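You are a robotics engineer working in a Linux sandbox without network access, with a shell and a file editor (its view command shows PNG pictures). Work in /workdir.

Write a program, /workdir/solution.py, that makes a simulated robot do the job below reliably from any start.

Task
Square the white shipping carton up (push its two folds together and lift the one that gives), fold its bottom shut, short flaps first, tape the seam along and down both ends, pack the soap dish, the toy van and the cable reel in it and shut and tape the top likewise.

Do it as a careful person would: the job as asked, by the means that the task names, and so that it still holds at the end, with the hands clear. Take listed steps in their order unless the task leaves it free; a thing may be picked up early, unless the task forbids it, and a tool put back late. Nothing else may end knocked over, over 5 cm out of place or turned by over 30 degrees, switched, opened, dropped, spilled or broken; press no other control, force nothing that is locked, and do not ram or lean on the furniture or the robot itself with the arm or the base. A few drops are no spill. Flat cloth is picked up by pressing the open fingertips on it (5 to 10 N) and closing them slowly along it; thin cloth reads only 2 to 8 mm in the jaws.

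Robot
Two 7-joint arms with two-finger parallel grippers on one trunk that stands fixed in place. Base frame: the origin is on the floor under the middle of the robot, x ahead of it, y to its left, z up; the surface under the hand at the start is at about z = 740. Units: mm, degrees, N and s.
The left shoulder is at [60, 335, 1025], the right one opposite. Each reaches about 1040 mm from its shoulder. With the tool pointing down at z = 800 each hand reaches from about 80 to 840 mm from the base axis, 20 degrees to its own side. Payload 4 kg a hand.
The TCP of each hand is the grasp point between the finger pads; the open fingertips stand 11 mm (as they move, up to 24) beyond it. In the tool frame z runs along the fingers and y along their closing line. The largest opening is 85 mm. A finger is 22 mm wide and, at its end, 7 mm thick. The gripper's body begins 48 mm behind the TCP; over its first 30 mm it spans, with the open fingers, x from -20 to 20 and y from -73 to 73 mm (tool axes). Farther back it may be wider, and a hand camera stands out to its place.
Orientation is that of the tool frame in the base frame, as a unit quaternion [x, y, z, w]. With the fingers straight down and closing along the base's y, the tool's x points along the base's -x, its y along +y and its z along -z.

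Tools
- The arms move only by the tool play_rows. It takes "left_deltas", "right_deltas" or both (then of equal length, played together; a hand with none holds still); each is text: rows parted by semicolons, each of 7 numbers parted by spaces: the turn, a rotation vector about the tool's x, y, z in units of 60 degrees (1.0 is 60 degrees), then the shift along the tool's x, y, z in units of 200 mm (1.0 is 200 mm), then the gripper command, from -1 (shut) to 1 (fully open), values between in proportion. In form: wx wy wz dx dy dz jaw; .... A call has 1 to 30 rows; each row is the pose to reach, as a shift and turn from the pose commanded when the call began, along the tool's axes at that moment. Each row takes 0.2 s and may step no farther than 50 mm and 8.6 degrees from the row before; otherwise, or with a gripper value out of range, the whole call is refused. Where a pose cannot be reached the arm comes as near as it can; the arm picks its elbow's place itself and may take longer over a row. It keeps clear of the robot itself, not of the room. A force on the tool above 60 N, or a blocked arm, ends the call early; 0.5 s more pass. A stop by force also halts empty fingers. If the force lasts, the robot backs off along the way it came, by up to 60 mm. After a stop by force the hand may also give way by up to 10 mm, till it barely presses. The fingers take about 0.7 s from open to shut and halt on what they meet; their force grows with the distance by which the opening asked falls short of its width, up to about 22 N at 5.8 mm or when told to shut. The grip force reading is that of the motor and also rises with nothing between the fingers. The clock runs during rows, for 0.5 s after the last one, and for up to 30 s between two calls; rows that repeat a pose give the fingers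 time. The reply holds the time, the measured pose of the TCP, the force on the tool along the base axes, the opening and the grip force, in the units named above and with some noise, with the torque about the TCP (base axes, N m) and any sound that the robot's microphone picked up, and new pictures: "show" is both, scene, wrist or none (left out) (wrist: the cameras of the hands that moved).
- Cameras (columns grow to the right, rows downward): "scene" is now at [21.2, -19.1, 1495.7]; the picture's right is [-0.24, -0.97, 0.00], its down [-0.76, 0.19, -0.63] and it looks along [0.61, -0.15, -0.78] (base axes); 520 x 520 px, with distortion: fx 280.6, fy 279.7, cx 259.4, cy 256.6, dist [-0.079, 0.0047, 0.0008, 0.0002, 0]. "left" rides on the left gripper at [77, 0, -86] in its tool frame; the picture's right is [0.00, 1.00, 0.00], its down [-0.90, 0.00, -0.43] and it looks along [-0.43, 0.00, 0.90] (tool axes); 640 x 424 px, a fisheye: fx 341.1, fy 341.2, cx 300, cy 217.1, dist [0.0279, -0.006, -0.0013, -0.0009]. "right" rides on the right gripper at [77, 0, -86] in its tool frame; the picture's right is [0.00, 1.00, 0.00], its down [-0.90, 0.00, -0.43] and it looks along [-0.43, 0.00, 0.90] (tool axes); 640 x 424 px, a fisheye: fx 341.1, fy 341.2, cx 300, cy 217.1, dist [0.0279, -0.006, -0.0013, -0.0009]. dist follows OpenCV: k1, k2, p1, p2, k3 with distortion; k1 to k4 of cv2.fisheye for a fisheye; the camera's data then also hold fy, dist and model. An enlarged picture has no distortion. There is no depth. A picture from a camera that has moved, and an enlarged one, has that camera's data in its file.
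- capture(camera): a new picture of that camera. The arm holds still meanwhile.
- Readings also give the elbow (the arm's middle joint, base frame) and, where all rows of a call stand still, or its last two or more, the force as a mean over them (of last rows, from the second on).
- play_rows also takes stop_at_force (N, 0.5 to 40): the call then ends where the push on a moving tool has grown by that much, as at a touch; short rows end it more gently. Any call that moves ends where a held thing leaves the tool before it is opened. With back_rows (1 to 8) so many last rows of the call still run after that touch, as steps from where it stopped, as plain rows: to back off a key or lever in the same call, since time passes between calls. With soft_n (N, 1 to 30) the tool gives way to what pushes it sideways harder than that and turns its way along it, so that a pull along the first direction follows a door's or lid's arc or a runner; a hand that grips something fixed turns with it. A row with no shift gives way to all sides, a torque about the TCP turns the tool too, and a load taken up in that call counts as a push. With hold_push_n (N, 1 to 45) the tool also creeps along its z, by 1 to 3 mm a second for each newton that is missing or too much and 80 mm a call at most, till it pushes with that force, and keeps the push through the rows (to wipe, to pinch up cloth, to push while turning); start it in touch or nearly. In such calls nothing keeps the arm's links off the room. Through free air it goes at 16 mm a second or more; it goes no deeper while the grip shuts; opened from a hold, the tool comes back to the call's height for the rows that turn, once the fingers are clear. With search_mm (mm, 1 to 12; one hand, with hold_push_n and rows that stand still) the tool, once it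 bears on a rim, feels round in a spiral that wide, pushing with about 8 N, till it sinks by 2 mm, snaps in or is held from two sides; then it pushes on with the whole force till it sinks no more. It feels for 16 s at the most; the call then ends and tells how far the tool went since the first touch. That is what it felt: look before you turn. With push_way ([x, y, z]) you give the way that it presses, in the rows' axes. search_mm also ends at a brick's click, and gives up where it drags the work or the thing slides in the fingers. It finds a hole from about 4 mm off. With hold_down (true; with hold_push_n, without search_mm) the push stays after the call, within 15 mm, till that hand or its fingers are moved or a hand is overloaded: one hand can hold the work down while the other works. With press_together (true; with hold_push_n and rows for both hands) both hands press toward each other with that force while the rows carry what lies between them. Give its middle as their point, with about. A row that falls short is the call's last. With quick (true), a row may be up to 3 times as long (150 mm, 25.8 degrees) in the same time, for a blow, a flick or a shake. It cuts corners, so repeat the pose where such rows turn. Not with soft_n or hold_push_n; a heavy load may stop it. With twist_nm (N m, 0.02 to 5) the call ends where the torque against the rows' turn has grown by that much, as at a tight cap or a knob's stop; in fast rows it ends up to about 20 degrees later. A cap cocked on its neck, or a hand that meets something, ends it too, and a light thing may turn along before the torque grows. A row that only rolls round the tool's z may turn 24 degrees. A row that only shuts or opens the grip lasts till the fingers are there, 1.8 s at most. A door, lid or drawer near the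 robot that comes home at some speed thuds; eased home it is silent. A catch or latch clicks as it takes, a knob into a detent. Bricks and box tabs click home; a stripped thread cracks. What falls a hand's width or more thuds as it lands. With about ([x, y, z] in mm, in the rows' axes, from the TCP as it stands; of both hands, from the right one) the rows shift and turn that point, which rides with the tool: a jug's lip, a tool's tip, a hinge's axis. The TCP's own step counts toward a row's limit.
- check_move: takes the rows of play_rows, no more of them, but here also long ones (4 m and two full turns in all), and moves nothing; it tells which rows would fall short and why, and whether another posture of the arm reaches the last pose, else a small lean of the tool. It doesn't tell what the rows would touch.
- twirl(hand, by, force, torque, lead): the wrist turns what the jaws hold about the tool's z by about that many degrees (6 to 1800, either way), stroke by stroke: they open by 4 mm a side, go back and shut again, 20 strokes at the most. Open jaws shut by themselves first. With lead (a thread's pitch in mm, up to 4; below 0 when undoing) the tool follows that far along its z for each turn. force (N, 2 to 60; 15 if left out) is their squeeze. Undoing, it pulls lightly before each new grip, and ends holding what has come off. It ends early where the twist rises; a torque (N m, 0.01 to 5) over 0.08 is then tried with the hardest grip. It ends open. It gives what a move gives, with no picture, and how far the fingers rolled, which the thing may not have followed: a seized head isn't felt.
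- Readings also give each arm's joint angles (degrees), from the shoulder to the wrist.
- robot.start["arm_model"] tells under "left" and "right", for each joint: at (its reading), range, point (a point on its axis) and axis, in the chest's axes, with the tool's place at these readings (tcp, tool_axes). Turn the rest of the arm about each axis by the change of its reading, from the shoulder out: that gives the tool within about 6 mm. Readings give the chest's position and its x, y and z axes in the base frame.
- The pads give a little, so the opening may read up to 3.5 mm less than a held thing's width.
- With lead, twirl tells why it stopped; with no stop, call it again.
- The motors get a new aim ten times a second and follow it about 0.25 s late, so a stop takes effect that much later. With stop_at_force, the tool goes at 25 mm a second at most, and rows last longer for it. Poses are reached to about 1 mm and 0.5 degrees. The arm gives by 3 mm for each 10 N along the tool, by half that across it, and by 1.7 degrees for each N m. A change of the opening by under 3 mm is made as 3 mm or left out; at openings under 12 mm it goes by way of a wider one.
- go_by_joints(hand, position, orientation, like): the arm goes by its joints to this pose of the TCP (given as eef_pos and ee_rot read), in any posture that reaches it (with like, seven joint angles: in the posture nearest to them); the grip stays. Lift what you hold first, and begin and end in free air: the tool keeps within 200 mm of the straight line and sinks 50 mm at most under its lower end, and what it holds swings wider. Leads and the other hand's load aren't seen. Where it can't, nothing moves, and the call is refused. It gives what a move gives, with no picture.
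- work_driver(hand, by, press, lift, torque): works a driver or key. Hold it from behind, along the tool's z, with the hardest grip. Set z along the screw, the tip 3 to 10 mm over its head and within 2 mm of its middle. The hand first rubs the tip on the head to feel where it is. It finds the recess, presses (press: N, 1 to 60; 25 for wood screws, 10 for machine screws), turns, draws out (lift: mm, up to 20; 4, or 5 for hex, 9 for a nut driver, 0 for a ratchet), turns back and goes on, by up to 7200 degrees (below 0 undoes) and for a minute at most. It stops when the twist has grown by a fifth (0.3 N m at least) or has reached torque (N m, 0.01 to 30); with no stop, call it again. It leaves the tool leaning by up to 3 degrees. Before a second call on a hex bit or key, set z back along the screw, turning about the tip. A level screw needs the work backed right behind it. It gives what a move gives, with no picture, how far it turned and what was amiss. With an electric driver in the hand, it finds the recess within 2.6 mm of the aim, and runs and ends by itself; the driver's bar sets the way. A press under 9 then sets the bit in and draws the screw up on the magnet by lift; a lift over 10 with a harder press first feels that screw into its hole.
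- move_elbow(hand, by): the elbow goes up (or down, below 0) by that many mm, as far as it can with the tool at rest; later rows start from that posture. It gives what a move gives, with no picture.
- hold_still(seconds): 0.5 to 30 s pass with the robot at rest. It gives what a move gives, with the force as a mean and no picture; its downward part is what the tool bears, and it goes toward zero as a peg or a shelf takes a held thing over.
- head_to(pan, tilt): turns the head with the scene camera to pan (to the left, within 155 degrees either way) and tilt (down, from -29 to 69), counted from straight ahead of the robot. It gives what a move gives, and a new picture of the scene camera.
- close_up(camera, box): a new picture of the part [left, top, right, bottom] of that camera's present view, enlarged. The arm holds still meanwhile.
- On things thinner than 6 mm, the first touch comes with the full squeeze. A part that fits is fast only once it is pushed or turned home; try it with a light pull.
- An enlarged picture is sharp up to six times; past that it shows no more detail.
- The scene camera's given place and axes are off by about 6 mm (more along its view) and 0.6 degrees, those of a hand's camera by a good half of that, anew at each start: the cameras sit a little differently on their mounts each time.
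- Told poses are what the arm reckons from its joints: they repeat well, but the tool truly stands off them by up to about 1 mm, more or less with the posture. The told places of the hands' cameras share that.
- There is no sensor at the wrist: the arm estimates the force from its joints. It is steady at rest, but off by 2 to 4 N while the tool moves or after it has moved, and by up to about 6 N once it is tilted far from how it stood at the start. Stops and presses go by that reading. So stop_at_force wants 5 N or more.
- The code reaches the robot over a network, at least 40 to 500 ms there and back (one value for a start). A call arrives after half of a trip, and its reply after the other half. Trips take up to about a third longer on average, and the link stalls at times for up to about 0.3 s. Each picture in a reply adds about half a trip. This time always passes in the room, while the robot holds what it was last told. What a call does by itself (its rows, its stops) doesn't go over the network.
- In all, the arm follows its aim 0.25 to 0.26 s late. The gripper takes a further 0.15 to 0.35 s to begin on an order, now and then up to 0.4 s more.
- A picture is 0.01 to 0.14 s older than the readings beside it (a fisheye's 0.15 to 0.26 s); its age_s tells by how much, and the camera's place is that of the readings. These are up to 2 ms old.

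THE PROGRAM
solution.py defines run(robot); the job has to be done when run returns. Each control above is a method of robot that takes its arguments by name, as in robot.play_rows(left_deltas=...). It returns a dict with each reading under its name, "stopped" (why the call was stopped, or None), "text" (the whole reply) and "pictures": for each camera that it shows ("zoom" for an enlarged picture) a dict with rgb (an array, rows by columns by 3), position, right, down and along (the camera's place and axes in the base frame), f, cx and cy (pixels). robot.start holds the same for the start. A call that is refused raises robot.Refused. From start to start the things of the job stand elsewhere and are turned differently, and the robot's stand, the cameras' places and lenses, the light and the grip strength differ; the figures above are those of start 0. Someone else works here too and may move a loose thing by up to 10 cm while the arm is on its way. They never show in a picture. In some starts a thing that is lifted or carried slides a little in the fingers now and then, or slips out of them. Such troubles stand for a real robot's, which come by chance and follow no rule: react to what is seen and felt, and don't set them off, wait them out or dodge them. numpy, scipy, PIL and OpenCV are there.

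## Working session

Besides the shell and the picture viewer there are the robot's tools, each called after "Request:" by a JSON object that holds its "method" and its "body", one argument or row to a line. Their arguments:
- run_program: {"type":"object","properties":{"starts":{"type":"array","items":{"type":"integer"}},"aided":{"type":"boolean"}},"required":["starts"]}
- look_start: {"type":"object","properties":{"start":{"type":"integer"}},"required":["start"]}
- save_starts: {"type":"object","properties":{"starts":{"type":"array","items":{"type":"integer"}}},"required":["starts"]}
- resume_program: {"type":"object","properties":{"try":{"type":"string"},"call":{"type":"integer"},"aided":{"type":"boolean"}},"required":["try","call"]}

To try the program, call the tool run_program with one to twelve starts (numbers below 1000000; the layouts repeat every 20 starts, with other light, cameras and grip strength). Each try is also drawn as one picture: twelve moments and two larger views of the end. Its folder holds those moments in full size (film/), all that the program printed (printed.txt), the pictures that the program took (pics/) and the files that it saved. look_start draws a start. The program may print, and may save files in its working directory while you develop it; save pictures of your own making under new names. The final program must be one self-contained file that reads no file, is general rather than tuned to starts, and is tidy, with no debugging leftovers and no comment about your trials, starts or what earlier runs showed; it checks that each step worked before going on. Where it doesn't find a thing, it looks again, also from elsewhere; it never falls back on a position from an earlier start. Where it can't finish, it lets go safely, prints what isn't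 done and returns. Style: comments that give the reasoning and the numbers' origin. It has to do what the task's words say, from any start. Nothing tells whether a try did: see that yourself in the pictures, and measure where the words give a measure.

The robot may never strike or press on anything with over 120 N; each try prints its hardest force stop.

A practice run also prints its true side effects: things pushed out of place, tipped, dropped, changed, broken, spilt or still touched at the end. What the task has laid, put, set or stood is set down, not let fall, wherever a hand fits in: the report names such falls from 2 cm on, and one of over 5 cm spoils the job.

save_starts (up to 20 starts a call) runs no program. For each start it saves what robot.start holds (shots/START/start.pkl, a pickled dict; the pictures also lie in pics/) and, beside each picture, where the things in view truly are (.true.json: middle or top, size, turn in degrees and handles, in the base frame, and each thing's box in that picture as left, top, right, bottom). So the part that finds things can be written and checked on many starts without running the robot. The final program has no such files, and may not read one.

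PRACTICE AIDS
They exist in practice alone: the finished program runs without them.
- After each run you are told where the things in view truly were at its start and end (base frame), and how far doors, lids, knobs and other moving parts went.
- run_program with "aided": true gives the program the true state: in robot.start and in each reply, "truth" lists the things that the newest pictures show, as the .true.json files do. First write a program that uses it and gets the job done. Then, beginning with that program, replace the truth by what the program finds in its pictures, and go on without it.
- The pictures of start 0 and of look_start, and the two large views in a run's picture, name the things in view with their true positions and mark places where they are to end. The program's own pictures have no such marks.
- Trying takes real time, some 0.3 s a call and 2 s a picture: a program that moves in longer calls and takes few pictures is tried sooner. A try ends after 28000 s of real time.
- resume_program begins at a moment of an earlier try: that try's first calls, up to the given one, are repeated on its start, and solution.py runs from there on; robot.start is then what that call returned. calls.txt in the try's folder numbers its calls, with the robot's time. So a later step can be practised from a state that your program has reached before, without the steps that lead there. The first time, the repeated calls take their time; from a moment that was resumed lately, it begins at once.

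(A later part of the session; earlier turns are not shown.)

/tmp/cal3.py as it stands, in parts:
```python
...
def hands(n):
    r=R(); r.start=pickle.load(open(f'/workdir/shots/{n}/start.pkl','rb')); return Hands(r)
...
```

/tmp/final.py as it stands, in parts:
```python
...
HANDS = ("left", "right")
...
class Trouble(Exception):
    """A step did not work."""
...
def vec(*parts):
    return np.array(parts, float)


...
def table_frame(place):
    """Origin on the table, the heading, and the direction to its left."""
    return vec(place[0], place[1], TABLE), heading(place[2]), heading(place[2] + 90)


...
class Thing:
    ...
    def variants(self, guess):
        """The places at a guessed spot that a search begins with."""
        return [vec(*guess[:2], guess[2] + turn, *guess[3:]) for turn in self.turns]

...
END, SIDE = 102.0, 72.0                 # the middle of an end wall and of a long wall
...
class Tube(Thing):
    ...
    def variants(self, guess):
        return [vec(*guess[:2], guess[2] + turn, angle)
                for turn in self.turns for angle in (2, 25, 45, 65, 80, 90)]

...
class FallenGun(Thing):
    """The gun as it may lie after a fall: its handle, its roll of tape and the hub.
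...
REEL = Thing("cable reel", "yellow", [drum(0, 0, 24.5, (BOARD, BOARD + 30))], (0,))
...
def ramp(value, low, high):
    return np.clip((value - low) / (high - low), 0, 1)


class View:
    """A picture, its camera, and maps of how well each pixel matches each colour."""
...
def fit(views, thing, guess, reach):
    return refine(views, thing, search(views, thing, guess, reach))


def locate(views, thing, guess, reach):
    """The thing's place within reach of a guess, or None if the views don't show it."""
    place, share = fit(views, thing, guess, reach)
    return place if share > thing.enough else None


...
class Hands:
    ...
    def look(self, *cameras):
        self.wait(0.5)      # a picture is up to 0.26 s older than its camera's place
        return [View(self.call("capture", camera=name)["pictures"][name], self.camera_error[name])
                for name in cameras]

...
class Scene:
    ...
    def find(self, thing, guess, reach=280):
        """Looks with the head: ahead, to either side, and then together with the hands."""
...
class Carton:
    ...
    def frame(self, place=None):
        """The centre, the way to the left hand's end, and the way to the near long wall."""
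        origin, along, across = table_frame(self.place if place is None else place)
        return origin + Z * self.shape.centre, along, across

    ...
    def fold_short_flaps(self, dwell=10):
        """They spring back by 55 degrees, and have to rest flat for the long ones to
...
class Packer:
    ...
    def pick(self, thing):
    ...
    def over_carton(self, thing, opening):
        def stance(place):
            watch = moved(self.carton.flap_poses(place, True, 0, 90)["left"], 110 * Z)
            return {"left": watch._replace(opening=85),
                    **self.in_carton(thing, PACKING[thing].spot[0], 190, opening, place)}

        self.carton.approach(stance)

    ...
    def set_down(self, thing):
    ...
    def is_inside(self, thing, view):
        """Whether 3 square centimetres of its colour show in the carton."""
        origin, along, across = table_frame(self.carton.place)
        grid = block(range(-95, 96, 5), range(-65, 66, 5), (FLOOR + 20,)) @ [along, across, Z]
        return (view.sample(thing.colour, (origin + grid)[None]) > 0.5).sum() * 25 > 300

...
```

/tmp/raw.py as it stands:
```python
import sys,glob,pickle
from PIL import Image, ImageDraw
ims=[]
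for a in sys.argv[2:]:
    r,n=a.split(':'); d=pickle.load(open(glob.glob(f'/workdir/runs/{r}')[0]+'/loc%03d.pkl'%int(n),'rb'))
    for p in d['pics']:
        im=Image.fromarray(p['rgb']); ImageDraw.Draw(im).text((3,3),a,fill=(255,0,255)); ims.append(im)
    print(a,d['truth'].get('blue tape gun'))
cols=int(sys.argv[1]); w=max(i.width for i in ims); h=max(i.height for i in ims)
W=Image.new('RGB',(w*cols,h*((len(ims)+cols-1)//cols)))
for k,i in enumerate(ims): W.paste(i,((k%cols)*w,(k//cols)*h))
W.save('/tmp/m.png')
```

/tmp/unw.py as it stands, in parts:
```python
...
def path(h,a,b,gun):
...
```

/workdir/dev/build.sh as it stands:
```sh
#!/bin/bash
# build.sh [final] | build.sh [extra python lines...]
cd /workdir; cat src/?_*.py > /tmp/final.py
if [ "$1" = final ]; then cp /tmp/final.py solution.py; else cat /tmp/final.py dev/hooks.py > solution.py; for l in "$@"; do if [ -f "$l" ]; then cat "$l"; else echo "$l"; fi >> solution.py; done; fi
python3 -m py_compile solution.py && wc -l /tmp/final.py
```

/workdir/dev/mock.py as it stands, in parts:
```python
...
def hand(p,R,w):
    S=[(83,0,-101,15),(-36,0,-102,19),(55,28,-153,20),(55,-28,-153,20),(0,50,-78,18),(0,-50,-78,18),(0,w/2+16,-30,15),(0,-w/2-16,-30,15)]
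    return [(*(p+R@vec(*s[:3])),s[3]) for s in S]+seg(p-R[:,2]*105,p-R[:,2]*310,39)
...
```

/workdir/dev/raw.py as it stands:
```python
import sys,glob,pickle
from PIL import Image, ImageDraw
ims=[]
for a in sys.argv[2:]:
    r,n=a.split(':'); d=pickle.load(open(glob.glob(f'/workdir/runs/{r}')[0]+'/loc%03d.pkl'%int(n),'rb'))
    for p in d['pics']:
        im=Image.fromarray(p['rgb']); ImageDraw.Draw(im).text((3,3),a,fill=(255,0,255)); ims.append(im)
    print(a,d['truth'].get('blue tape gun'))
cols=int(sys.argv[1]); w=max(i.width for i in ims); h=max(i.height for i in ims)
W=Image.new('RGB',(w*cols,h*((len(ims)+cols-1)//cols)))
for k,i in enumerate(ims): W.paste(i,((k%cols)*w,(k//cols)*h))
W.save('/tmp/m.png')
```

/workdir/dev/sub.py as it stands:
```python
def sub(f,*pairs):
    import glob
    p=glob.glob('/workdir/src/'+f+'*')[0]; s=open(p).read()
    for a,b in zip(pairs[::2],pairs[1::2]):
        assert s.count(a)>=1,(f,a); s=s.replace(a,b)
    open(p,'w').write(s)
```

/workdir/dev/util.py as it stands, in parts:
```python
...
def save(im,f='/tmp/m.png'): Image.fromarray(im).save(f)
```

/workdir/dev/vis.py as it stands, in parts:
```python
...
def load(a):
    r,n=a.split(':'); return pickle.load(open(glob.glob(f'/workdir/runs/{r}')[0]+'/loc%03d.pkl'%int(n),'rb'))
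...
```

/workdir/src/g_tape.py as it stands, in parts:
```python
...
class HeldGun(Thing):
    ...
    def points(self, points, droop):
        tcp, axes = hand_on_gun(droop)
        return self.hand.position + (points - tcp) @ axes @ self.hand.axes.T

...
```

```bash
cd /workdir; for r in runs/048*; do echo -n "${r:14} "; grep -B1 -E "^[0-9]+ t[0-9]+ fold_long_flaps" $r/log.txt | python3 -c "
import sys,re
for l in sys.stdin:
    m=re.findall(r'p\[\S+ \S+ (\S+)\] e\[\S+ \S+ (\S+)\]',l)
    if 'fold_long' in l and (int(m[0][0])<885 or 930<int(m[0][0])<950 and int(m[0][0])>937): print('(%s %s)'%(m[0][1],m[1][1]),end=' ')
"; grep -E "done (4|13) " $r/log.txt | sed 's/.*t[0-9]* //' | tr '\n' '|'; echo; done; sed -n '/== 13/,/done 13/p' runs/048_start27/log.txt | grep -v JOINTS | sed 's/ M\[[^]]*\]//g; s/ q\[[^]]*\]//g' | cut -c1-150 | head -12
```

```text
21 (2.9 4.8) bbf=52 fbf=52 lbf=91 lw=87 rbf=89 |
22 (3.5 4.2) (3.5 3.9) bbf=52 fbf=52 lbf=89 lw=87 rbf=89 |bbf=90 btf=51 fbf=90 ftf=51 lbf=90 ltf=89 lw=87 rbf=90 rtf=89 err[-1 -2 0]|
23 (3.1 4.8) (3.1 4.7) bbf=52 fbf=52 lbf=89 lw=87 rbf=92 |bbf=90 btf=51 fbf=90 ftf=51 lbf=90 ltf=90 lw=87 rbf=90 rtf=89 |
24 (2.5 5.4) (3.8 3.6) bbf=51 fbf=53 lbf=92 lw=87 rbf=89 |bbf=90 btf=51 fbf=90 ftf=52 lbf=90 ltf=89 lw=87 rbf=90 rtf=90 err[-1 -4 0]|
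25 (3.5 4.7) (3.6 4.0) bbf=52 fbf=51 lbf=87 lw=89 rbf=94 |bbf=90 btf=50 fbf=90 ftf=51 lbf=90 ltf=88 lw=89 rbf=90 rtf=90 err[-2 -2 1]|
27 (2.9 5.6) (-0.4 1.2) (7.9 1.7) (3.2 2.0) bbf=51 fbf=53 lbf=89 lw=87 rbf=89 |btf=51 ftf=53 lbf=90 ltf=90 lw=88 rtf=88 |
29 (3.6 5.3) (3.8 4.2) bbf=52 fbf=52 lbf=89 lw=87 rbf=89 |bbf=90 btf=50 fbf=90 ftf=51 lbf=90 ltf=89 lw=87 rbf=90 rtf=90 err[-2 -2 0]|
30 (2.8 4.9) bbf=52 fbf=52 lbf=88 lw=88 rbf=94 |
31 (2.2 5.4) (2.9 3.8) bbf=50 fbf=53 lbf=89 lw=87 rbf=90 |bbf=90 btf=51 fbf=90 ftf=51 lbf=90 ltf=89 lw=87 rbf=90 rtf=89 err[-1 -1 0]|
32 (1.6 9.5) (1.2 3.9) (1.9 3.6) (3.7 3.9) bbf=53 fbf=53 ftf=6 lbf=89 lw=87 rbf=89 |bbf=90 btf=51 fbf=90 ftf=51 lbf=90 ltf=89 lw=87 rbf=90 rtf=89 |
34 (3.5 4.5) (3.5 4.2) bbf=52 fbf=52 lbf=91 lw=87 rbf=91 |bbf=90 btf=51 fbf=90 ftf=51 lbf=90 ltf=89 lw=87 rbf=90 rtf=89 err[-1 -1 0]|
35 (2.7 6.0) (3.6 4.0) bbf=50 fbf=52 lbf=88 lw=89 rbf=93 |bbf=90 btf=50 fbf=90 ftf=51 lbf=90 ltf=88 lw=89 rbf=90 rtf=90 err[-1 -2 0]|
== 13 fold the long top flaps
310 t648 travel | L p[455 252 967] e[-0.3 0.5 -0.5] F[1.7 -0.6 -0.1] w0 | R p[455 -40 969] e[-0.3 1.2 1.1] F[-1.1 0.7 0.3] w0
  LOC 39 Box 53.5 90 -40 2 guess [455 105 90] seen [454.5 102.1 90.7] 0.63 err [0.5 -0.5 -0.3]
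314 t652 bring_to | L p[455 247 838] e[0.2 0.5 -0.0] F[0.2 -0.1 0.9] w0 | R p[454 -36 840] e[-0.5 0.3 1.8] F[-1.8 1.4 -0.7] w0
315 t653 squeeze | L p[456 226 838] e[0.5 5.0 0.3] F[0.6 8.5 1.3] w0 | R p[456 -16 839] e[0.5 -4.3 1.3] F[-1.3 -8.2 1.6] w0
316 t659 bring_to | L p[519 158 898] e[0.0 0.6 0.6] F[0.2 -0.7 -0.9] w0 | R p[301 -37 900] e[-0.0 0.7 1.6] F[-0.3 0.6 1.2] w0
317 t664 travel | L p[303 180 1007] e[-0.0 1.0 -0.3] F[1.1 -0.4 -1.0] w0 | R p[517 -56 1009] e[0.8 1.6 1.0] F[-0.3 0.0 0.8] w0
  LOC 40 Box 53.5 90 -40 2 guess [410 60 42] seen [409.0 61.1 43.1] 0.62 err [-45.1 -43.5 -47.9]
321 t668 fold_long_flaps | L p[361 115 917] e[-1.0 1.2 -0.8] F[-2.2 2.7 -1.1] w0 | R p[458 7 919] e[1.3 -0.3 1.7] F[0.7 -2.2 -0.6] w0
322 t670 fold_long_flaps | L p[364 111 916] e[-1.2 1.0 -0.8] F[-1.7 3.2 -1.2] w0 | R p[456 10 918] e[1.6 -0.6 2.0] F[2.7 -2.9 0.6] w0
323 t670 fold_long_flaps | L p[368 108 914] e[-1.1 1.7 -0.5] F[-2.0 2.6 0.0] w0 | R p[451 16 918] e[0.4 1.5 3.8] F[0.8 -2.5 2.4] w0
324 t673 fold_long_flaps | L p[388 85 869] e[0.5 0.2 -0.4] F[0.3 -1.0 -0.6] w0 | R p[432 36 870] e[-0.1 0.5 1.2] F[-2.0 0.5 -0.2] w0
```

```bash
cd /workdir; sed -n '/== 13/,/done 13/p' runs/048_start27/log.txt | grep -v JOINTS | sed 's/ M\[[^]]*\]//g; s/ q\[[^]]*\]//g' | cut -c1-150 | tail -n +13 | grep -E "LOC|fold_|TROU" | head -28; python3 dev/raw.py 4 048_start27:40 048_start27:41 048_start27:42 048_start27:43 >/dev/null; python3 -c "
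from PIL import Image
i=Image.open('/tmp/m.png'); i.resize((1500,i.height*1500//i.width)).save('/tmp/m.png')"
```

```text
326 t687 fold_long_flaps | L p[351 126 936] e[0.2 0.3 -0.3] F[-0.1 -1.2 -1.0] w0 | R p[470 -4 937] e[0.7 1.6 1.9] F[-0.1 0.4 0.6] w0
!! TROUBLE 326 run:1708 attempt:1604 shut_long_flaps:983 fold_long_flaps:977 the long flaps did not both lie flat
  LOC 41 Box 53.5 90 50 2 guess [410 60 42] seen [448.7 18.3 41.2] 0.44 err [-3.8 4.5 -0.8]
  LOC 42 Box 53.5 90 50 2 guess [449 18 41] seen [449.6 13.7 43.3] 0.40 err [-2.8 -0.0 1.3]
  LOC 43 Box 53.5 90 50 2 guess [410 60 42] seen [410.8 60.0 43.1] 0.46 err [-0.6 2.2 2.1]
352 t732 fold_long_flaps | L p[362 114 919] e[0.1 0.5 0.4] F[-0.7 2.3 -0.9] w0 | R p[458 7 917] e[1.3 -0.7 -0.4] F[1.4 -1.6 0.4] w0
353 t732 fold_long_flaps | L p[364 111 916] e[-0.9 0.7 -0.6] F[-1.4 2.4 -0.7] w0 | R p[455 10 916] e[0.7 -1.0 -0.4] F[-0.2 -1.3 -0.8] w0
354 t734 fold_long_flaps | L p[368 106 915] e[-1.0 0.5 0.0] F[-1.9 1.4 -1.4] w0 | R p[451 14 914] e[0.6 -0.5 0.6] F[0.3 -1.1 1.0] w0
355 t736 fold_long_flaps | L p[391 82 878] e[3.5 -2.5 7.9] F[0.4 0.3 14.3] w0 | R p[433 35 871] e[1.0 -0.5 1.7] F[-0.9 -1.4 5.5] w0
357 t750 fold_long_flaps | L p[351 126 936] e[0.2 -0.4 0.3] F[1.0 1.1 -0.5] w0 | R p[469 -6 935] e[0.3 -0.5 -0.3] F[-1.4 -0.5 -0.1] w0
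!! TROUBLE 357 run:1708 attempt:1604 shut_long_flaps:983 fold_long_flaps:977 the long flaps did not both lie flat
  LOC 44 Box 53.5 90 50 2 guess [410 60 42] seen [427.6 38.7 40.5] 0.78 err [-1.4 -0.6 -0.5]
  LOC 45 Box 53.5 90 50 2 guess [428 39 40] seen [426.9 37.8 40.7] 0.80 err [-2.1 -1.5 -0.3]
  LOC 46 Box 53.5 90 50 2 guess [410 60 42] seen [409.5 58.4 43.6] 0.50 err [-0.5 -0.9 1.6]
376 t785 fold_long_flaps | L p[362 113 918] e[0.1 -0.1 -0.1] F[0.8 0.9 -0.3] w0 | R p[458 7 917] e[0.7 -0.5 -0.9] F[-1.4 0.5 -0.3] w0
377 t786 fold_long_flaps | L p[365 110 916] e[-0.0 0.4 -0.7] F[-0.2 0.0 1.0] w0 | R p[455 11 916] e[0.6 -0.2 0.1] F[-1.1 0.8 -1.2] w0
378 t788 fold_long_flaps | L p[370 106 915] e[0.9 0.5 0.3] F[-0.1 0.0 -0.5] w0 | R p[451 15 914] e[0.7 -0.3 -0.3] F[-1.2 0.7 -0.6] w0
379 t791 fold_long_flaps | L p[390 84 873] e[1.9 -0.7 3.2] F[1.6 0.0 5.7] w0 | R p[433 35 871] e[1.2 -0.7 2.0] F[0.0 -2.3 5.5] w0
381 t805 fold_long_flaps | L p[352 126 936] e[1.4 -0.4 -0.6] F[1.0 -1.4 -0.7] w0 | R p[468 -6 934] e[-0.5 -0.4 -1.2] F[-0.7 0.6 0.2] w0
```

View /tmp/m.png

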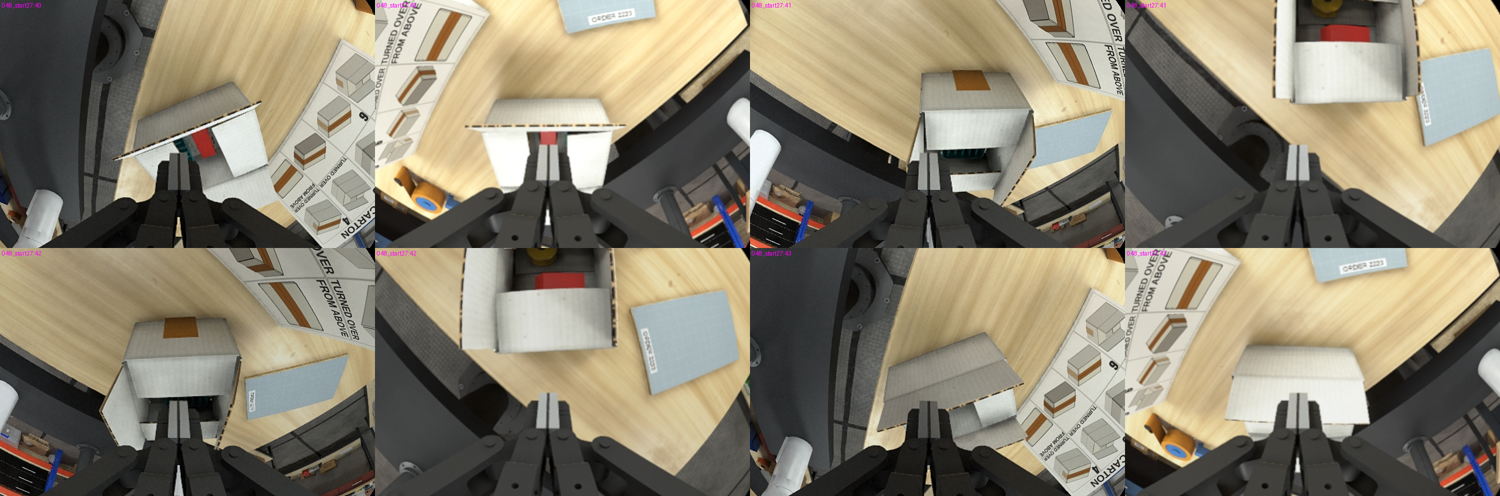

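```bash
cd /workdir; for r in runs/048*; do echo -n "${r:14} "; grep -E "done (3|12) " $r/log.txt | sed 's/.*call [0-9]* t[0-9]* //' | tr '\n' '|'; echo; done; grep -E "fold_short" runs/048_start27/log.txt runs/048_start25/log.txt -h | sed 's/ M\[[^]]*\]//g; s/ q\[[^]]*\]//g' | cut -c1-150 | awk 'NR%2==1'; sed -n '/== 4/,/done 4/p' runs/048_start32/log.txt | grep -E "LOC|fold_" | sed 's/ M\[[^]]*\]//g; s/ q\[[^]]*\]//g' | cut -c1-150 | head -12
```

```text
21 lbf=91 lw=90 rbf=88 err[-1 1 0]|
22 lbf=89 lw=90 rbf=89 err[-1 -1 0]|bbf=90 btf=-39 fbf=90 ftf=-41 lbf=90 ltf=89 lw=87 rbf=90 rtf=88 err[1 0 0]|
23 lbf=89 lw=88 rbf=92 err[-0 -1 -1]|bbf=90 btf=-40 fbf=90 ftf=-41 lbf=90 ltf=90 lw=87 rbf=90 rtf=89 err[1 0 1]|
24 lbf=92 lw=89 rbf=88 err[-2 3 -1]|btf=-39 fbf=90 ftf=-41 lbf=90 ltf=88 lw=87 rbf=90 rtf=90 err[1 -3 1]|
25 lbf=85 lw=89 rbf=94 err[-1 -5 0]|btf=-39 fbf=90 ftf=-41 lbf=90 ltf=88 lw=89 rbf=90 rtf=90 err[1 -1 1]|
27 lbf=89 lw=89 rbf=89 err[-1 0 0]|bbf=90 btf=-40 fbf=90 ftf=-41 lbf=90 ltf=90 lw=87 rbf=90 rtf=86 err[1 2 -1]|
29 lbf=89 lw=89 rbf=89 err[-2 0 -1]|btf=-39 fbf=90 ftf=-40 lbf=90 ltf=88 lw=87 rbf=90 rtf=90 err[2 -1 0]|
30 lbf=86 lw=89 rbf=94 err[0 -5 0]|
31 lbf=89 lw=89 rbf=90 err[-2 1 -1]|btf=-40 fbf=90 ftf=-41 lbf=90 ltf=89 lw=87 rbf=90 rtf=89 err[1 0 1]|
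32 lbf=89 lw=89 rbf=89 err[-1 1 -1]|btf=-40 fbf=90 ftf=-40 lbf=90 ltf=88 lw=87 rbf=90 rtf=88 err[-0 0 -1]|
34 lbf=91 lw=89 rbf=91 err[-1 1 0]|btf=-39 fbf=90 ftf=-41 lbf=90 ltf=88 lw=87 rbf=90 rtf=89 err[2 -1 0]|
35 lbf=85 lw=88 rbf=93 err[-2 -4 -1]|btf=-40 fbf=90 ftf=-41 lbf=90 ltf=88 lw=89 rbf=90 rtf=90 err[2 -1 0]|
60 t134 fold_short_flaps | L p[456 171 897] e[0.8 -3.2 2.3] F[0.7 -1.5 3.8] w0 | R p[455 39 897] e[-0.4 2.7 2.4] F[0.2 1.8 2.5] w0
306 t627 fold_short_flaps | L p[455 172 829] e[0.3 -2.3 2.4] F[-1.1 -2.7 4.3] w0 | R p[456 39 831] e[0.8 3.4 3.7] F[0.7 1.6 3.2] w0
66 t141 fold_short_flaps | L p[455 172 897] e[0.4 -2.0 1.9] F[-1.2 -1.1 4.7] w0 | R p[455 40 898] e[-0.2 3.8 3.3] F[1.4 2.7 2.7] w0
314 t622 fold_short_flaps | L p[456 171 829] e[0.5 -3.0 2.2] F[-0.9 -1.9 3.9] w0 | R p[455 38 830] e[-0.1 2.2 3.0] F[1.8 3.3 1.6] w0
  LOC 14 Box 121.5 90 0 2 guess [455 105 90] seen [454.8 101.7 91.2] 0.58 err [-1.3 -2.7 0.2]
  LOC 15 Box 121.5 90 0 2 guess [410 70 43] seen [410.7 65.7 42.4] 0.55 err [3.2 -6.9 -0.6]
77 t168 fold_long_flaps | L p[359 125 985] e[-2.0 2.1 -1.3] F[-5.2 5.6 -1.4] w0 | R p[462 15 986] e[4.1 -3.9 0.3] F[6.3 -7.1 -1.1] w0
78 t168 fold_long_flaps | L p[363 121 984] e[-1.5 1.9 -1.1] F[-4.6 3.7 -0.6] w0 | R p[458 18 984] e[2.9 -3.3 0.2] F[5.3 -5.0 -1.2] w0
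79 t169 fold_long_flaps | L p[367 116 982] e[-1.1 1.3 -0.5] F[-4.9 3.2 0.2] w0 | R p[454 23 983] e[2.6 -2.6 1.1] F[5.1 -5.1 -1.2] w0
80 t172 fold_long_flaps | L p[389 93 939] e[1.2 -0.9 1.6] F[-1.0 -0.7 5.2] w0 | R p[433 47 946] e[0.4 0.8 9.5] F[0.7 -2.7 12.4] w0
82 t185 fold_long_flaps | L p[350 135 1004] e[0.5 -0.1 -0.4] F[-1.3 -0.9 -0.9] w0 | R p[470 6 1004] e[0.1 0.1 0.7] F[0.1 -0.6 -1.9] w0
!! TROUBLE 82 run:1708 attempt:1604 shut_long_flaps:983 fold_long_flaps:977 the long flaps did not both lie flat
  LOC 16 Box 121.5 90 50 2 guess [410 70 43] seen [407.1 80.3 44.3] 0.66 err [0.9 -0.9 -0.7]
  LOC 17 Box 121.5 90 50 2 guess [407 80 44] seen [408.6 76.7 41.0] 0.47 err [2.4 -4.6 -4.0]
98 t210 fold_long_flaps | L p[358 132 986] e[0.8 0.1 -0.2] F[-0.4 -0.1 0.3] w0 | R p[456 30 986] e[0.2 0.2 -0.1] F[0.4 -1.0 -1.7] w0
99 t211 fold_long_flaps | L p[361 128 985] e[0.5 -0.2 -0.1] F[-0.6 0.3 -0.6] w0 | R p[453 33 984] e[0.2 -0.4 0.2] F[1.6 -1.0 -2.8] w0
```

```bash
cd /workdir; python3 - <<'E'
import sys; sys.path.insert(0,'dev')
from sub import sub
sub('e','''        If the thing has been moved meanwhile, the hands follow it."""
        for _ in range(5):''','''        If the thing has been moved meanwhile, the hands follow it. Glare can wash out half
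        of its outline; once the head has seen it there too, the rest will do."""
        enough = thing.enough
        for _ in range(5):''',
'''            seen = locate(self.views, thing, place, 120)
            if seen is not None and np.linalg.norm(seen[:2] - place[:2]) < 25:
                return seen
            place = self.find(thing, place, 150) if seen is None else seen
''','''            seen, share = fit(self.views, thing, place, 120)
            if share <= enough:
                place, enough = self.find(thing, place, 150), thing.enough / 2
            elif np.linalg.norm(seen[:2] - place[:2]) < 25:
                return seen
            else:
                place = seen
''')
sub('b','''    def variants(self, guess):
        return [vec(*guess[:2], turn, *attitude)''','''    def variants(self, guess):
        if len(guess) > 3:      # the head, looking aslant, has told the attitude
            return super().variants(guess)
        return [vec(*guess[:2], turn, *attitude)''')
sub('g','vec(430, 300, 0), 330)','vec(430, 350, 0), 380)')
sub('c','''            "yellow": (ramp(gb - rg, 0.08, 0.22) * ramp(gb, 0, 0.08)
                       * ramp(abs(rg + 0.075), 0.275, 0.175)),''','''            "yellow": ramp(gb - rg, 0.08, 0.22) * ramp(gb, 0, 0.08) * ramp(abs(rg), 0.28, 0.18),''')
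sub('f','def fold_short_flaps(self, dwell=10)','def fold_short_flaps(self, dwell=16)','all(1.5 < self.hands.held_back','all(1 < self.hands.held_back','for dwell in (20, 30):\n            if self.fold_long','for dwell in (25, 30):\n            if self.fold_long')
sub('h','''    def pack(self, thing):
        if self.taken is thing:     # it has slipped from the hand, into the carton or beside it
            self.over_carton(thing, 85)
            if any(self.is_inside(thing, view) for view in self.scene.views):
                del self.places[thing]
                return
            self.places[thing] = self.scene.find(thing, self.places[thing], 450)
        self.pick(thing)
        self.set_down(thing)
        if not any(self.is_inside(thing, view) for view in self.hands.look(*HANDS)):
            raise Trouble(f"the {thing.name} is not in the carton")
        del self.places[thing]
''','''    def has_ended_inside(self, thing):
        """Looks for a thing that is neither at its old place nor in the hand."""
        self.over_carton(thing, 85)
        if any(self.is_inside(thing, view) for view in self.scene.views):
            return True
        self.places[thing] = self.scene.find(thing, self.places[thing], 450)
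        centre, along, across = self.carton.frame()
        off = table_frame(self.places[thing])[0] - centre
        return abs(off @ along) < END and abs(off @ across) < SIDE

    def pack(self, thing):
        if not (self.taken is thing and self.has_ended_inside(thing)):
            self.pick(thing)
            self.set_down(thing)
            if not any(self.is_inside(thing, view) for view in self.hands.look(*HANDS)):
                raise Trouble(f"the {thing.name} is not to be seen in the carton")
        del self.places[thing]
''')
E
dev/build.sh; L=runs/048_start29/log.txt; grep -nE "TROUBLE|^==|GUN.*'tilt'.*\]\]\}$|thud" $L | cut -c1-170 | sed -n 6,40p; n=$(grep -n "right hand): the held" $L | head -1 | cut -d: -f1); tail -n +$((n-4)) $L | grep -v JOINTS | sed 's/ M\[[^]]*\]//g; s/ q\[[^]]*\]//g' | cut -c1-150 | head -32
```

```text
1631 /tmp/final.py
65:== 5 tape the bottom
77:!! TROUBLE 90 tape:1351 fetch:1181 go:1650 go:569 stopped in row 10 (left hand): the held thing left the tool; the commanded pose is now the measured one
88:  GUN {'centre': [447.0, 375.0, 769.0], 'yaw': 20.0, 'tilt': 0, 'handles': [[365.0, 327.0, 769.0]]}
91:  GUN {'centre': [447.0, 375.0, 769.0], 'yaw': 20.0, 'tilt': 0, 'handles': [[365.0, 327.0, 769.0]]}
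100:  GUN {'centre': [472.0, 426.0, 769.0], 'yaw': -3.0, 'tilt': 0, 'handles': [[378.0, 414.0, 769.0]]}
103:  GUN {'centre': [472.0, 426.0, 769.0], 'yaw': -3.0, 'tilt': 0, 'handles': [[378.0, 414.0, 769.0]]}
114:   TEXT 135 heard: thud / stopped in row 10 (left hand): the held thing left the tool; the commanded pose is now the measured one
115:!! TROUBLE 135 seat:1194 travel:629 go:1650 go:569 stopped in row 10 (left hand): the held thing left the tool; the commanded pose is now the measured one
126:  GUN {'centre': [312.0, 468.0, 767.0], 'yaw': 7.0, 'tilt': 174, 'handles': [[218.0, 474.0, 758.0]]}
129:  GUN {'centre': [312.0, 468.0, 767.0], 'yaw': 7.0, 'tilt': 174, 'handles': [[218.0, 474.0, 758.0]]}
138:  GUN {'centre': [410.0, 452.0, 767.0], 'yaw': 90.0, 'tilt': 176, 'handles': [[393.0, 359.0, 761.0]]}
141:  GUN {'centre': [410.0, 452.0, 767.0], 'yaw': 90.0, 'tilt': 176, 'handles': [[393.0, 359.0, 761.0]]}
152:  GUN {'centre': [411.0, 451.0, 769.0], 'yaw': -90.0, 'tilt': 0, 'handles': [[393.0, 544.0, 769.0]]}
155:  GUN {'centre': [411.0, 451.0, 769.0], 'yaw': -90.0, 'tilt': 0, 'handles': [[393.0, 544.0, 769.0]]}
169:  GUN {'centre': [470.0, 427.0, 769.0], 'yaw': -3.0, 'tilt': 0, 'handles': [[376.0, 415.0, 769.0]]}
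172:  GUN {'centre': [470.0, 427.0, 769.0], 'yaw': -3.0, 'tilt': 0, 'handles': [[376.0, 415.0, 769.0]]}
281:== 6 lay it down
296:== 7 stand it top up
306:== 8 spread the top flaps
313:== 9 pack the soap dish
333:== 10 pack the toy van
344:   TEXT 379 heard: thud / stopped in row 17 (right hand): the held thing left the tool; the commanded pose is now the measured one
345:!! TROUBLE 379 approach:688 travel:629 go:1650 go:569 stopped in row 17 (right hand): the held thing left the tool; the commanded pose is now the measured one
378:== 11 pack the cable reel
396:== 12 fold the short top flaps
402:== 13 fold the long top flaps
416:== 14 tape the top
534:== 15 take the hands away
374 t808 pick | R p[570 -277 824] e[0.2 0.6 0.0] F[0.1 -1.5 1.2] w54
375 t810 pick | R p[569 -277 779] e[-0.6 0.8 -0.1] F[-0.6 -2.3 1.2] w54
376 t812 grip | R p[569 -277 779] e[-0.7 0.9 -0.2] F[-0.4 -1.6 0.9] w32
378 t814 pick | R p[570 -278 829] e[-0.0 0.2 0.0] F[-1.1 -1.1 -2.6] w32
   TEXT 379 heard: thud / stopped in row 17 (right hand): the held thing left the tool; the commanded pose is now the measured one
!! TROUBLE 379 approach:688 travel:629 go:1650 go:569 stopped in row 17 (right hand): the held thing left the tool; the commanded pose is now the meas
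379 t818 travel | L p[455 316 1050] e[0.0 0.0 0.0] F[-0.3 1.0 1.0] w85 | R p[511 -69 1050] e[0.0 0.0 0.0] F[0.0 -2.7 -0.2] w0
380 t819 grip | R p[511 -69 1049] e[0.0 0.2 -0.1] F[-1.2 -2.5 0.1] w0
382 t821 retreat | L p[455 327 1088] e[0.0 0.4 -0.1] F[0.6 0.8 0.2] w85 | R p[510 -68 1090] e[0.0 0.4 0.6] F[-0.7 -1.7 -2.3] w0
383 t825 travel | R p[389 -390 1151] e[-0.8 0.4 0.4] F[-1.3 -0.5 -1.1] w0
384 t828 travel | L p[390 391 1151] e[0.1 0.2 0.3] F[-0.5 -0.2 0.8] w85
385 t832 travel | L p[455 252 968] e[-0.3 0.3 -0.1] F[-1.1 0.5 2.3] w0 | R p[455 -41 968] e[0.4 0.7 0.3] F[-0.6 -0.1 1.1] w0
  LOC 50 Box 53.5 0 -40 2 guess [455 105 90] seen [455.0 103.8 89.8] 0.55 err [1.1 0.1 0.8]
389 t837 travel | L p[455 316 1023] e[0.4 0.4 -0.2] F[-0.7 0.6 0.5] w85 | R p[471 133 967] e[0.4 -0.1 0.0] F[-1.2 -3.4 -0.5] w85
  LOC 51 Box 53.5 0 -40 2 guess [455 105 90] seen [455.2 102.6 89.3] 0.66 err [1.3 -1.2 0.3]
393 t844 travel | L p[390 391 1151] e[0.0 0.4 0.3] F[-0.7 1.3 0.0] w85 | R p[388 -391 1151] e[-1.2 0.1 1.0] F[-0.8 -1.0 1.0] w85
  LOC 52 toy van 1 guess [570 -278 10] seen [503.2 -99.4 76.3] 0.47 err [-11.8 4.6 16.3]
397 t848 travel | R p[388 -390 1151] e[-1.0 0.3 0.8] F[-0.8 -0.9 0.9] w85
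398 t852 travel | R p[504 -99 920] e[0.6 0.4 0.3] F[-2.5 -2.0 -0.3] w54
  LOC 53 toy van 1 guess [503 -99 76] seen [512.5 -103.2 241.6] 0.75 err [-2.5 0.8 181.6]
  LOC 54 cable reel 1 guess [586 -352 2] seen [466.0 -471.6 1.9] 0.00 err [-119.0 -121.6 -8.1]
401 t854 travel | R p[513 -103 919] e[0.2 0.4 0.2] F[-0.9 -3.6 -0.3] w54
402 t855 pick | R p[513 -104 824] e[0.1 -0.3 0.0] F[-0.2 -1.8 0.5] w54
403 t857 pick | R p[512 -104 779] e[-0.2 -0.5 -0.6] F[0.4 -1.9 1.1] w54
404 t859 grip | R p[512 -104 779] e[0.0 -0.4 -0.1] F[0.9 -2.0 1.8] w32
406 t861 pick | R p[512 -104 830] e[-0.1 -0.8 0.7] F[-1.5 -2.2 -1.8] w32
408 t871 travel | L p[455 316 1024] e[0.2 0.5 0.3] F[0.0 -0.2 1.1] w85 | R p[472 133 968] e[0.8 -0.4 0.4] F[-2.2 -0.9 -0.8] w32
  LOC 55 Box 53.5 0 -40 2 guess [455 105 90] seen [455.3 102.5 89.2] 0.65 err [1.4 -1.2 0.2]
412 t874 set_down | R p[471 132 832] e[0.0 -0.5 -0.6] F[-1.6 -2.5 0.4] w32
   TEXT 413 stopped in row 2 (right hand): the force on the tool changed by as much as was asked; the commanded pose now lies on the row's line, as fa
413 t877 lower | R p[471 133 783] e[0.0 0.0 0.0] F[0.5 -1.3 0.0] w31
414 t879 set_down | R p[471 105 786] e[0.4 -0.4 0.2] F[-1.0 0.4 -1.3] w31
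```

```bash
cd /workdir; cat > dev/tapes.py <<'E'
"""tapes.py RUN -> the is_taped views of each start (bottom L,R, top L,R), from loc pkls"""
import sys,glob,pickle
from PIL import Image, ImageDraw
rows=[]
for r in sorted(glob.glob(f'/workdir/runs/{sys.argv[1]}*')):
    last={}
    for f in sorted(glob.glob(r+'/loc*.pkl')):
        d=pickle.load(open(f,'rb')); k=d['thing']
        if k[0]=='Box' and k[2:]==(90,90) and len(d['pics'])==2 and (k[1]<100 or k[1] not in last): last[k[1]]=d['pics']
    rows.append((r.split('/')[-1],[p['rgb'] for k in sorted(last,reverse=True) for p in last[k]]))
w,h=200,170; W=Image.new('RGB',(8*w,h*((len(rows)+1)//2)))
for n,(name,ps) in enumerate(rows):
    for k,p in enumerate(ps):
        im=Image.fromarray(p).crop((130,70,470,360)).resize((w-2,h-2)); ImageDraw.Draw(im).text((2,2),name,fill=(255,0,255)); W.paste(im,((n%2*4+k)*w,n//2*h))
W.save('/tmp/m.png')
E
python3 dev/tapes.py 048
```

```text
(no output)
```

View /tmp/m.png

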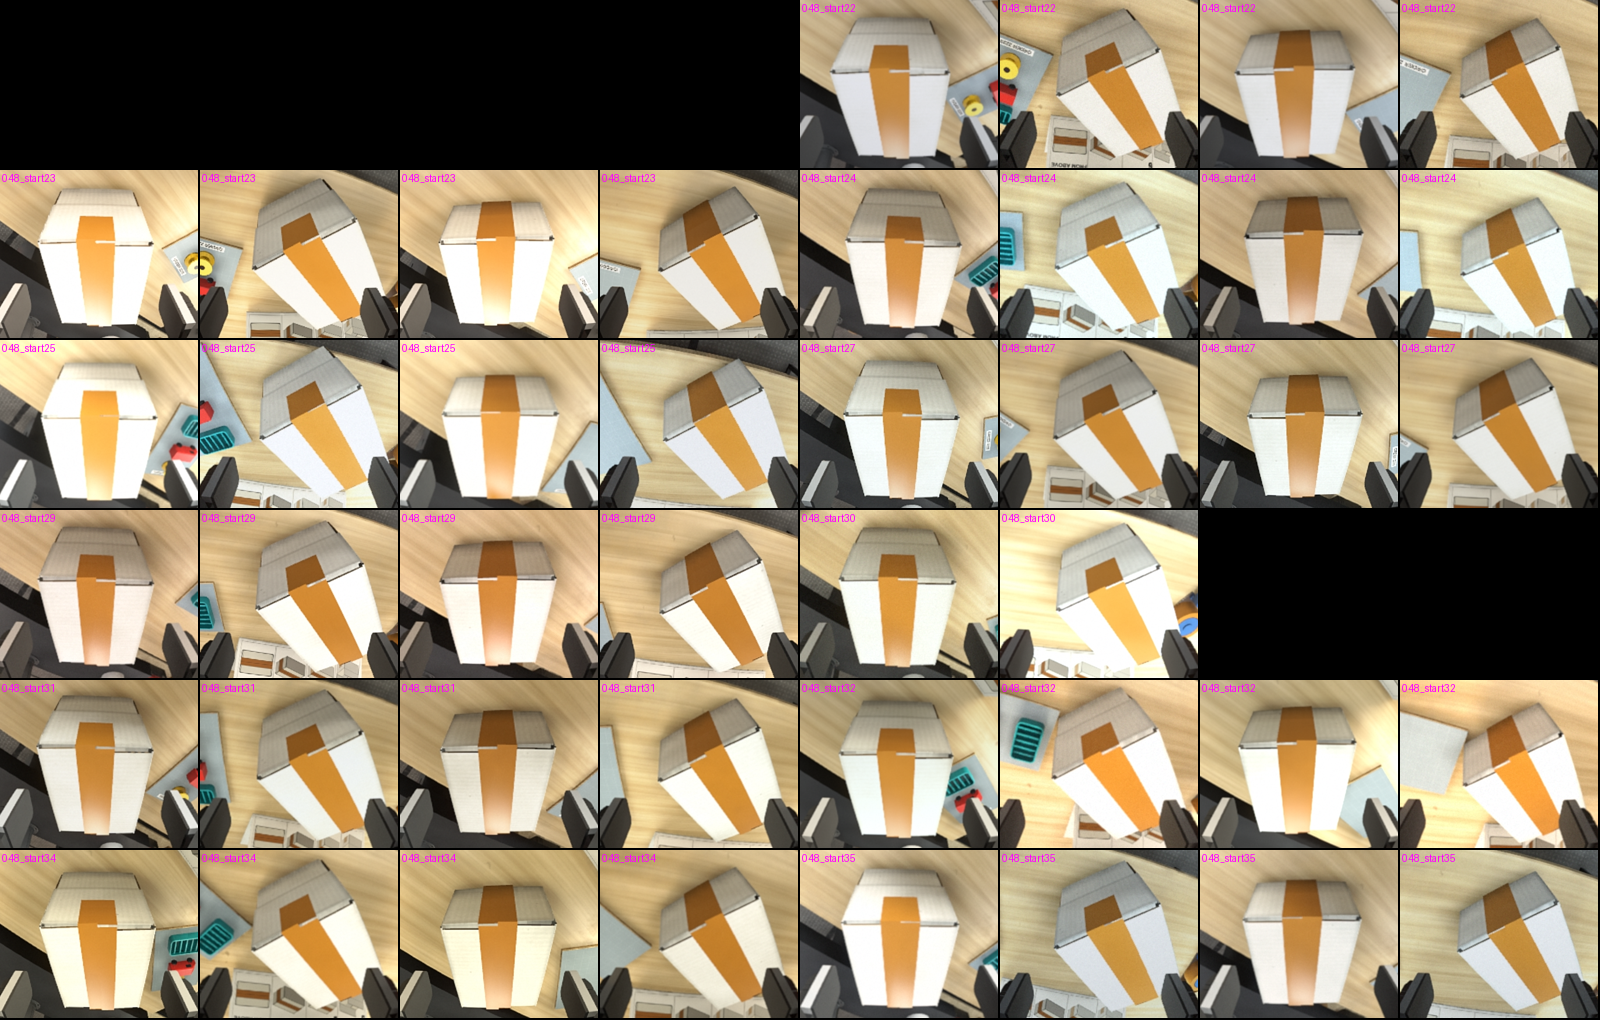

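```bash
cd /workdir; cat > /tmp/t.py <<'E'
import sys; sys.path.insert(0,'/workdir/dev')
from vis import *
th=FallenGun()
for a,g in (('048_start21:29',None),('048_start21:27',None),('048_start21:20',None),('047_start3:2',None),('047_start3:6',None),('048_start21:23',vec(430,350,0))):
    d=load(a); t=d['truth']['blue tape gun']; pl,sh=fit([View(p) for p in d['pics']],th,d['guess'] if g is None else g,120 if g is None else 380)
    print(a,pl,'%.2f'%sh,th.points(vec(0,0,0),pl)-t['centre'],t['yaw'],t['tilt'])
worst=[]
for f in sorted(glob.glob('/workdir/runs/04[38]*/loc*.pkl')):
    d=pickle.load(open(f,'rb'))
    if d['thing']!=('cable reel',) or d['true'] is None or ('048_start30' in f and f[-7:-4]>'036') or ('048_start32' in f and f[-7:-4]>'044'): continue
    pl,sh=fit([View(p) for p in d['pics']],REEL,d['guess'],d['reach']); e=np.linalg.norm(pl[:2]-d['true'][:2]); head=d['pics'][0]['rgb'].shape[0]==520
    if sh<0.9 or e>(25 if head else 5): print(f[14:],'head' if head else 'hand','%.2f %.1f'%(sh,e))
    worst.append(sh)
print(len(worst))
E
python3 /tmp/t.py
```

```text
048_start21:29 [544.4 291.9 280.1   0.  180. ] 0.29 [ 3.1 -4.1 -0.3] -81.0 176
048_start21:27 [409.4 486.6  86.6   0.  180. ] 0.51 [ 1.7 -0.7 -0.3] 88.0 176
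048_start21:20 [388.6 569.4 309.   20.9 -90. ] 0.80 [ 0.1 -1.4 -0.7] -50.0 90
047_start3:2 [350.8 463.8  44.9 -16.2  90. ] 0.54 [ 1.   8.2 12.5] 33.0 90
047_start3:6 [380.4 483.3  32.4  27.8 -90. ] 0.59 [ 4.3  8.  -0.3] 29.0 90
048_start21:23 [420.  653.5  17.    0.  180. ] 0.76 [ -1.1 -15.5  -0.3] 15.0 175
043_start18/loc031.pkl hand 1.00 5.6
043_start18/loc034.pkl hand 1.00 5.1
048_start25/loc037.pkl hand 0.66 2.1
048_start29/loc054.pkl hand 0.00 170.1
048_start30/loc035.pkl hand 0.41 1.3
048_start32/loc044.pkl head 0.66 9.7
95
```

```bash
cd /workdir; dev/build.sh; timeout 550 python3 dev/mock.py 0 2>&1 | grep -iE "error|Traceback|FAIL" | head -3; dev/build.sh
```

```text
1631 /tmp/final.py
multiprocessing.pool.RemoteTraceback: 
Traceback (most recent call last):
TypeError: 'NoneType' object is not subscriptable
1631 /tmp/final.py
```

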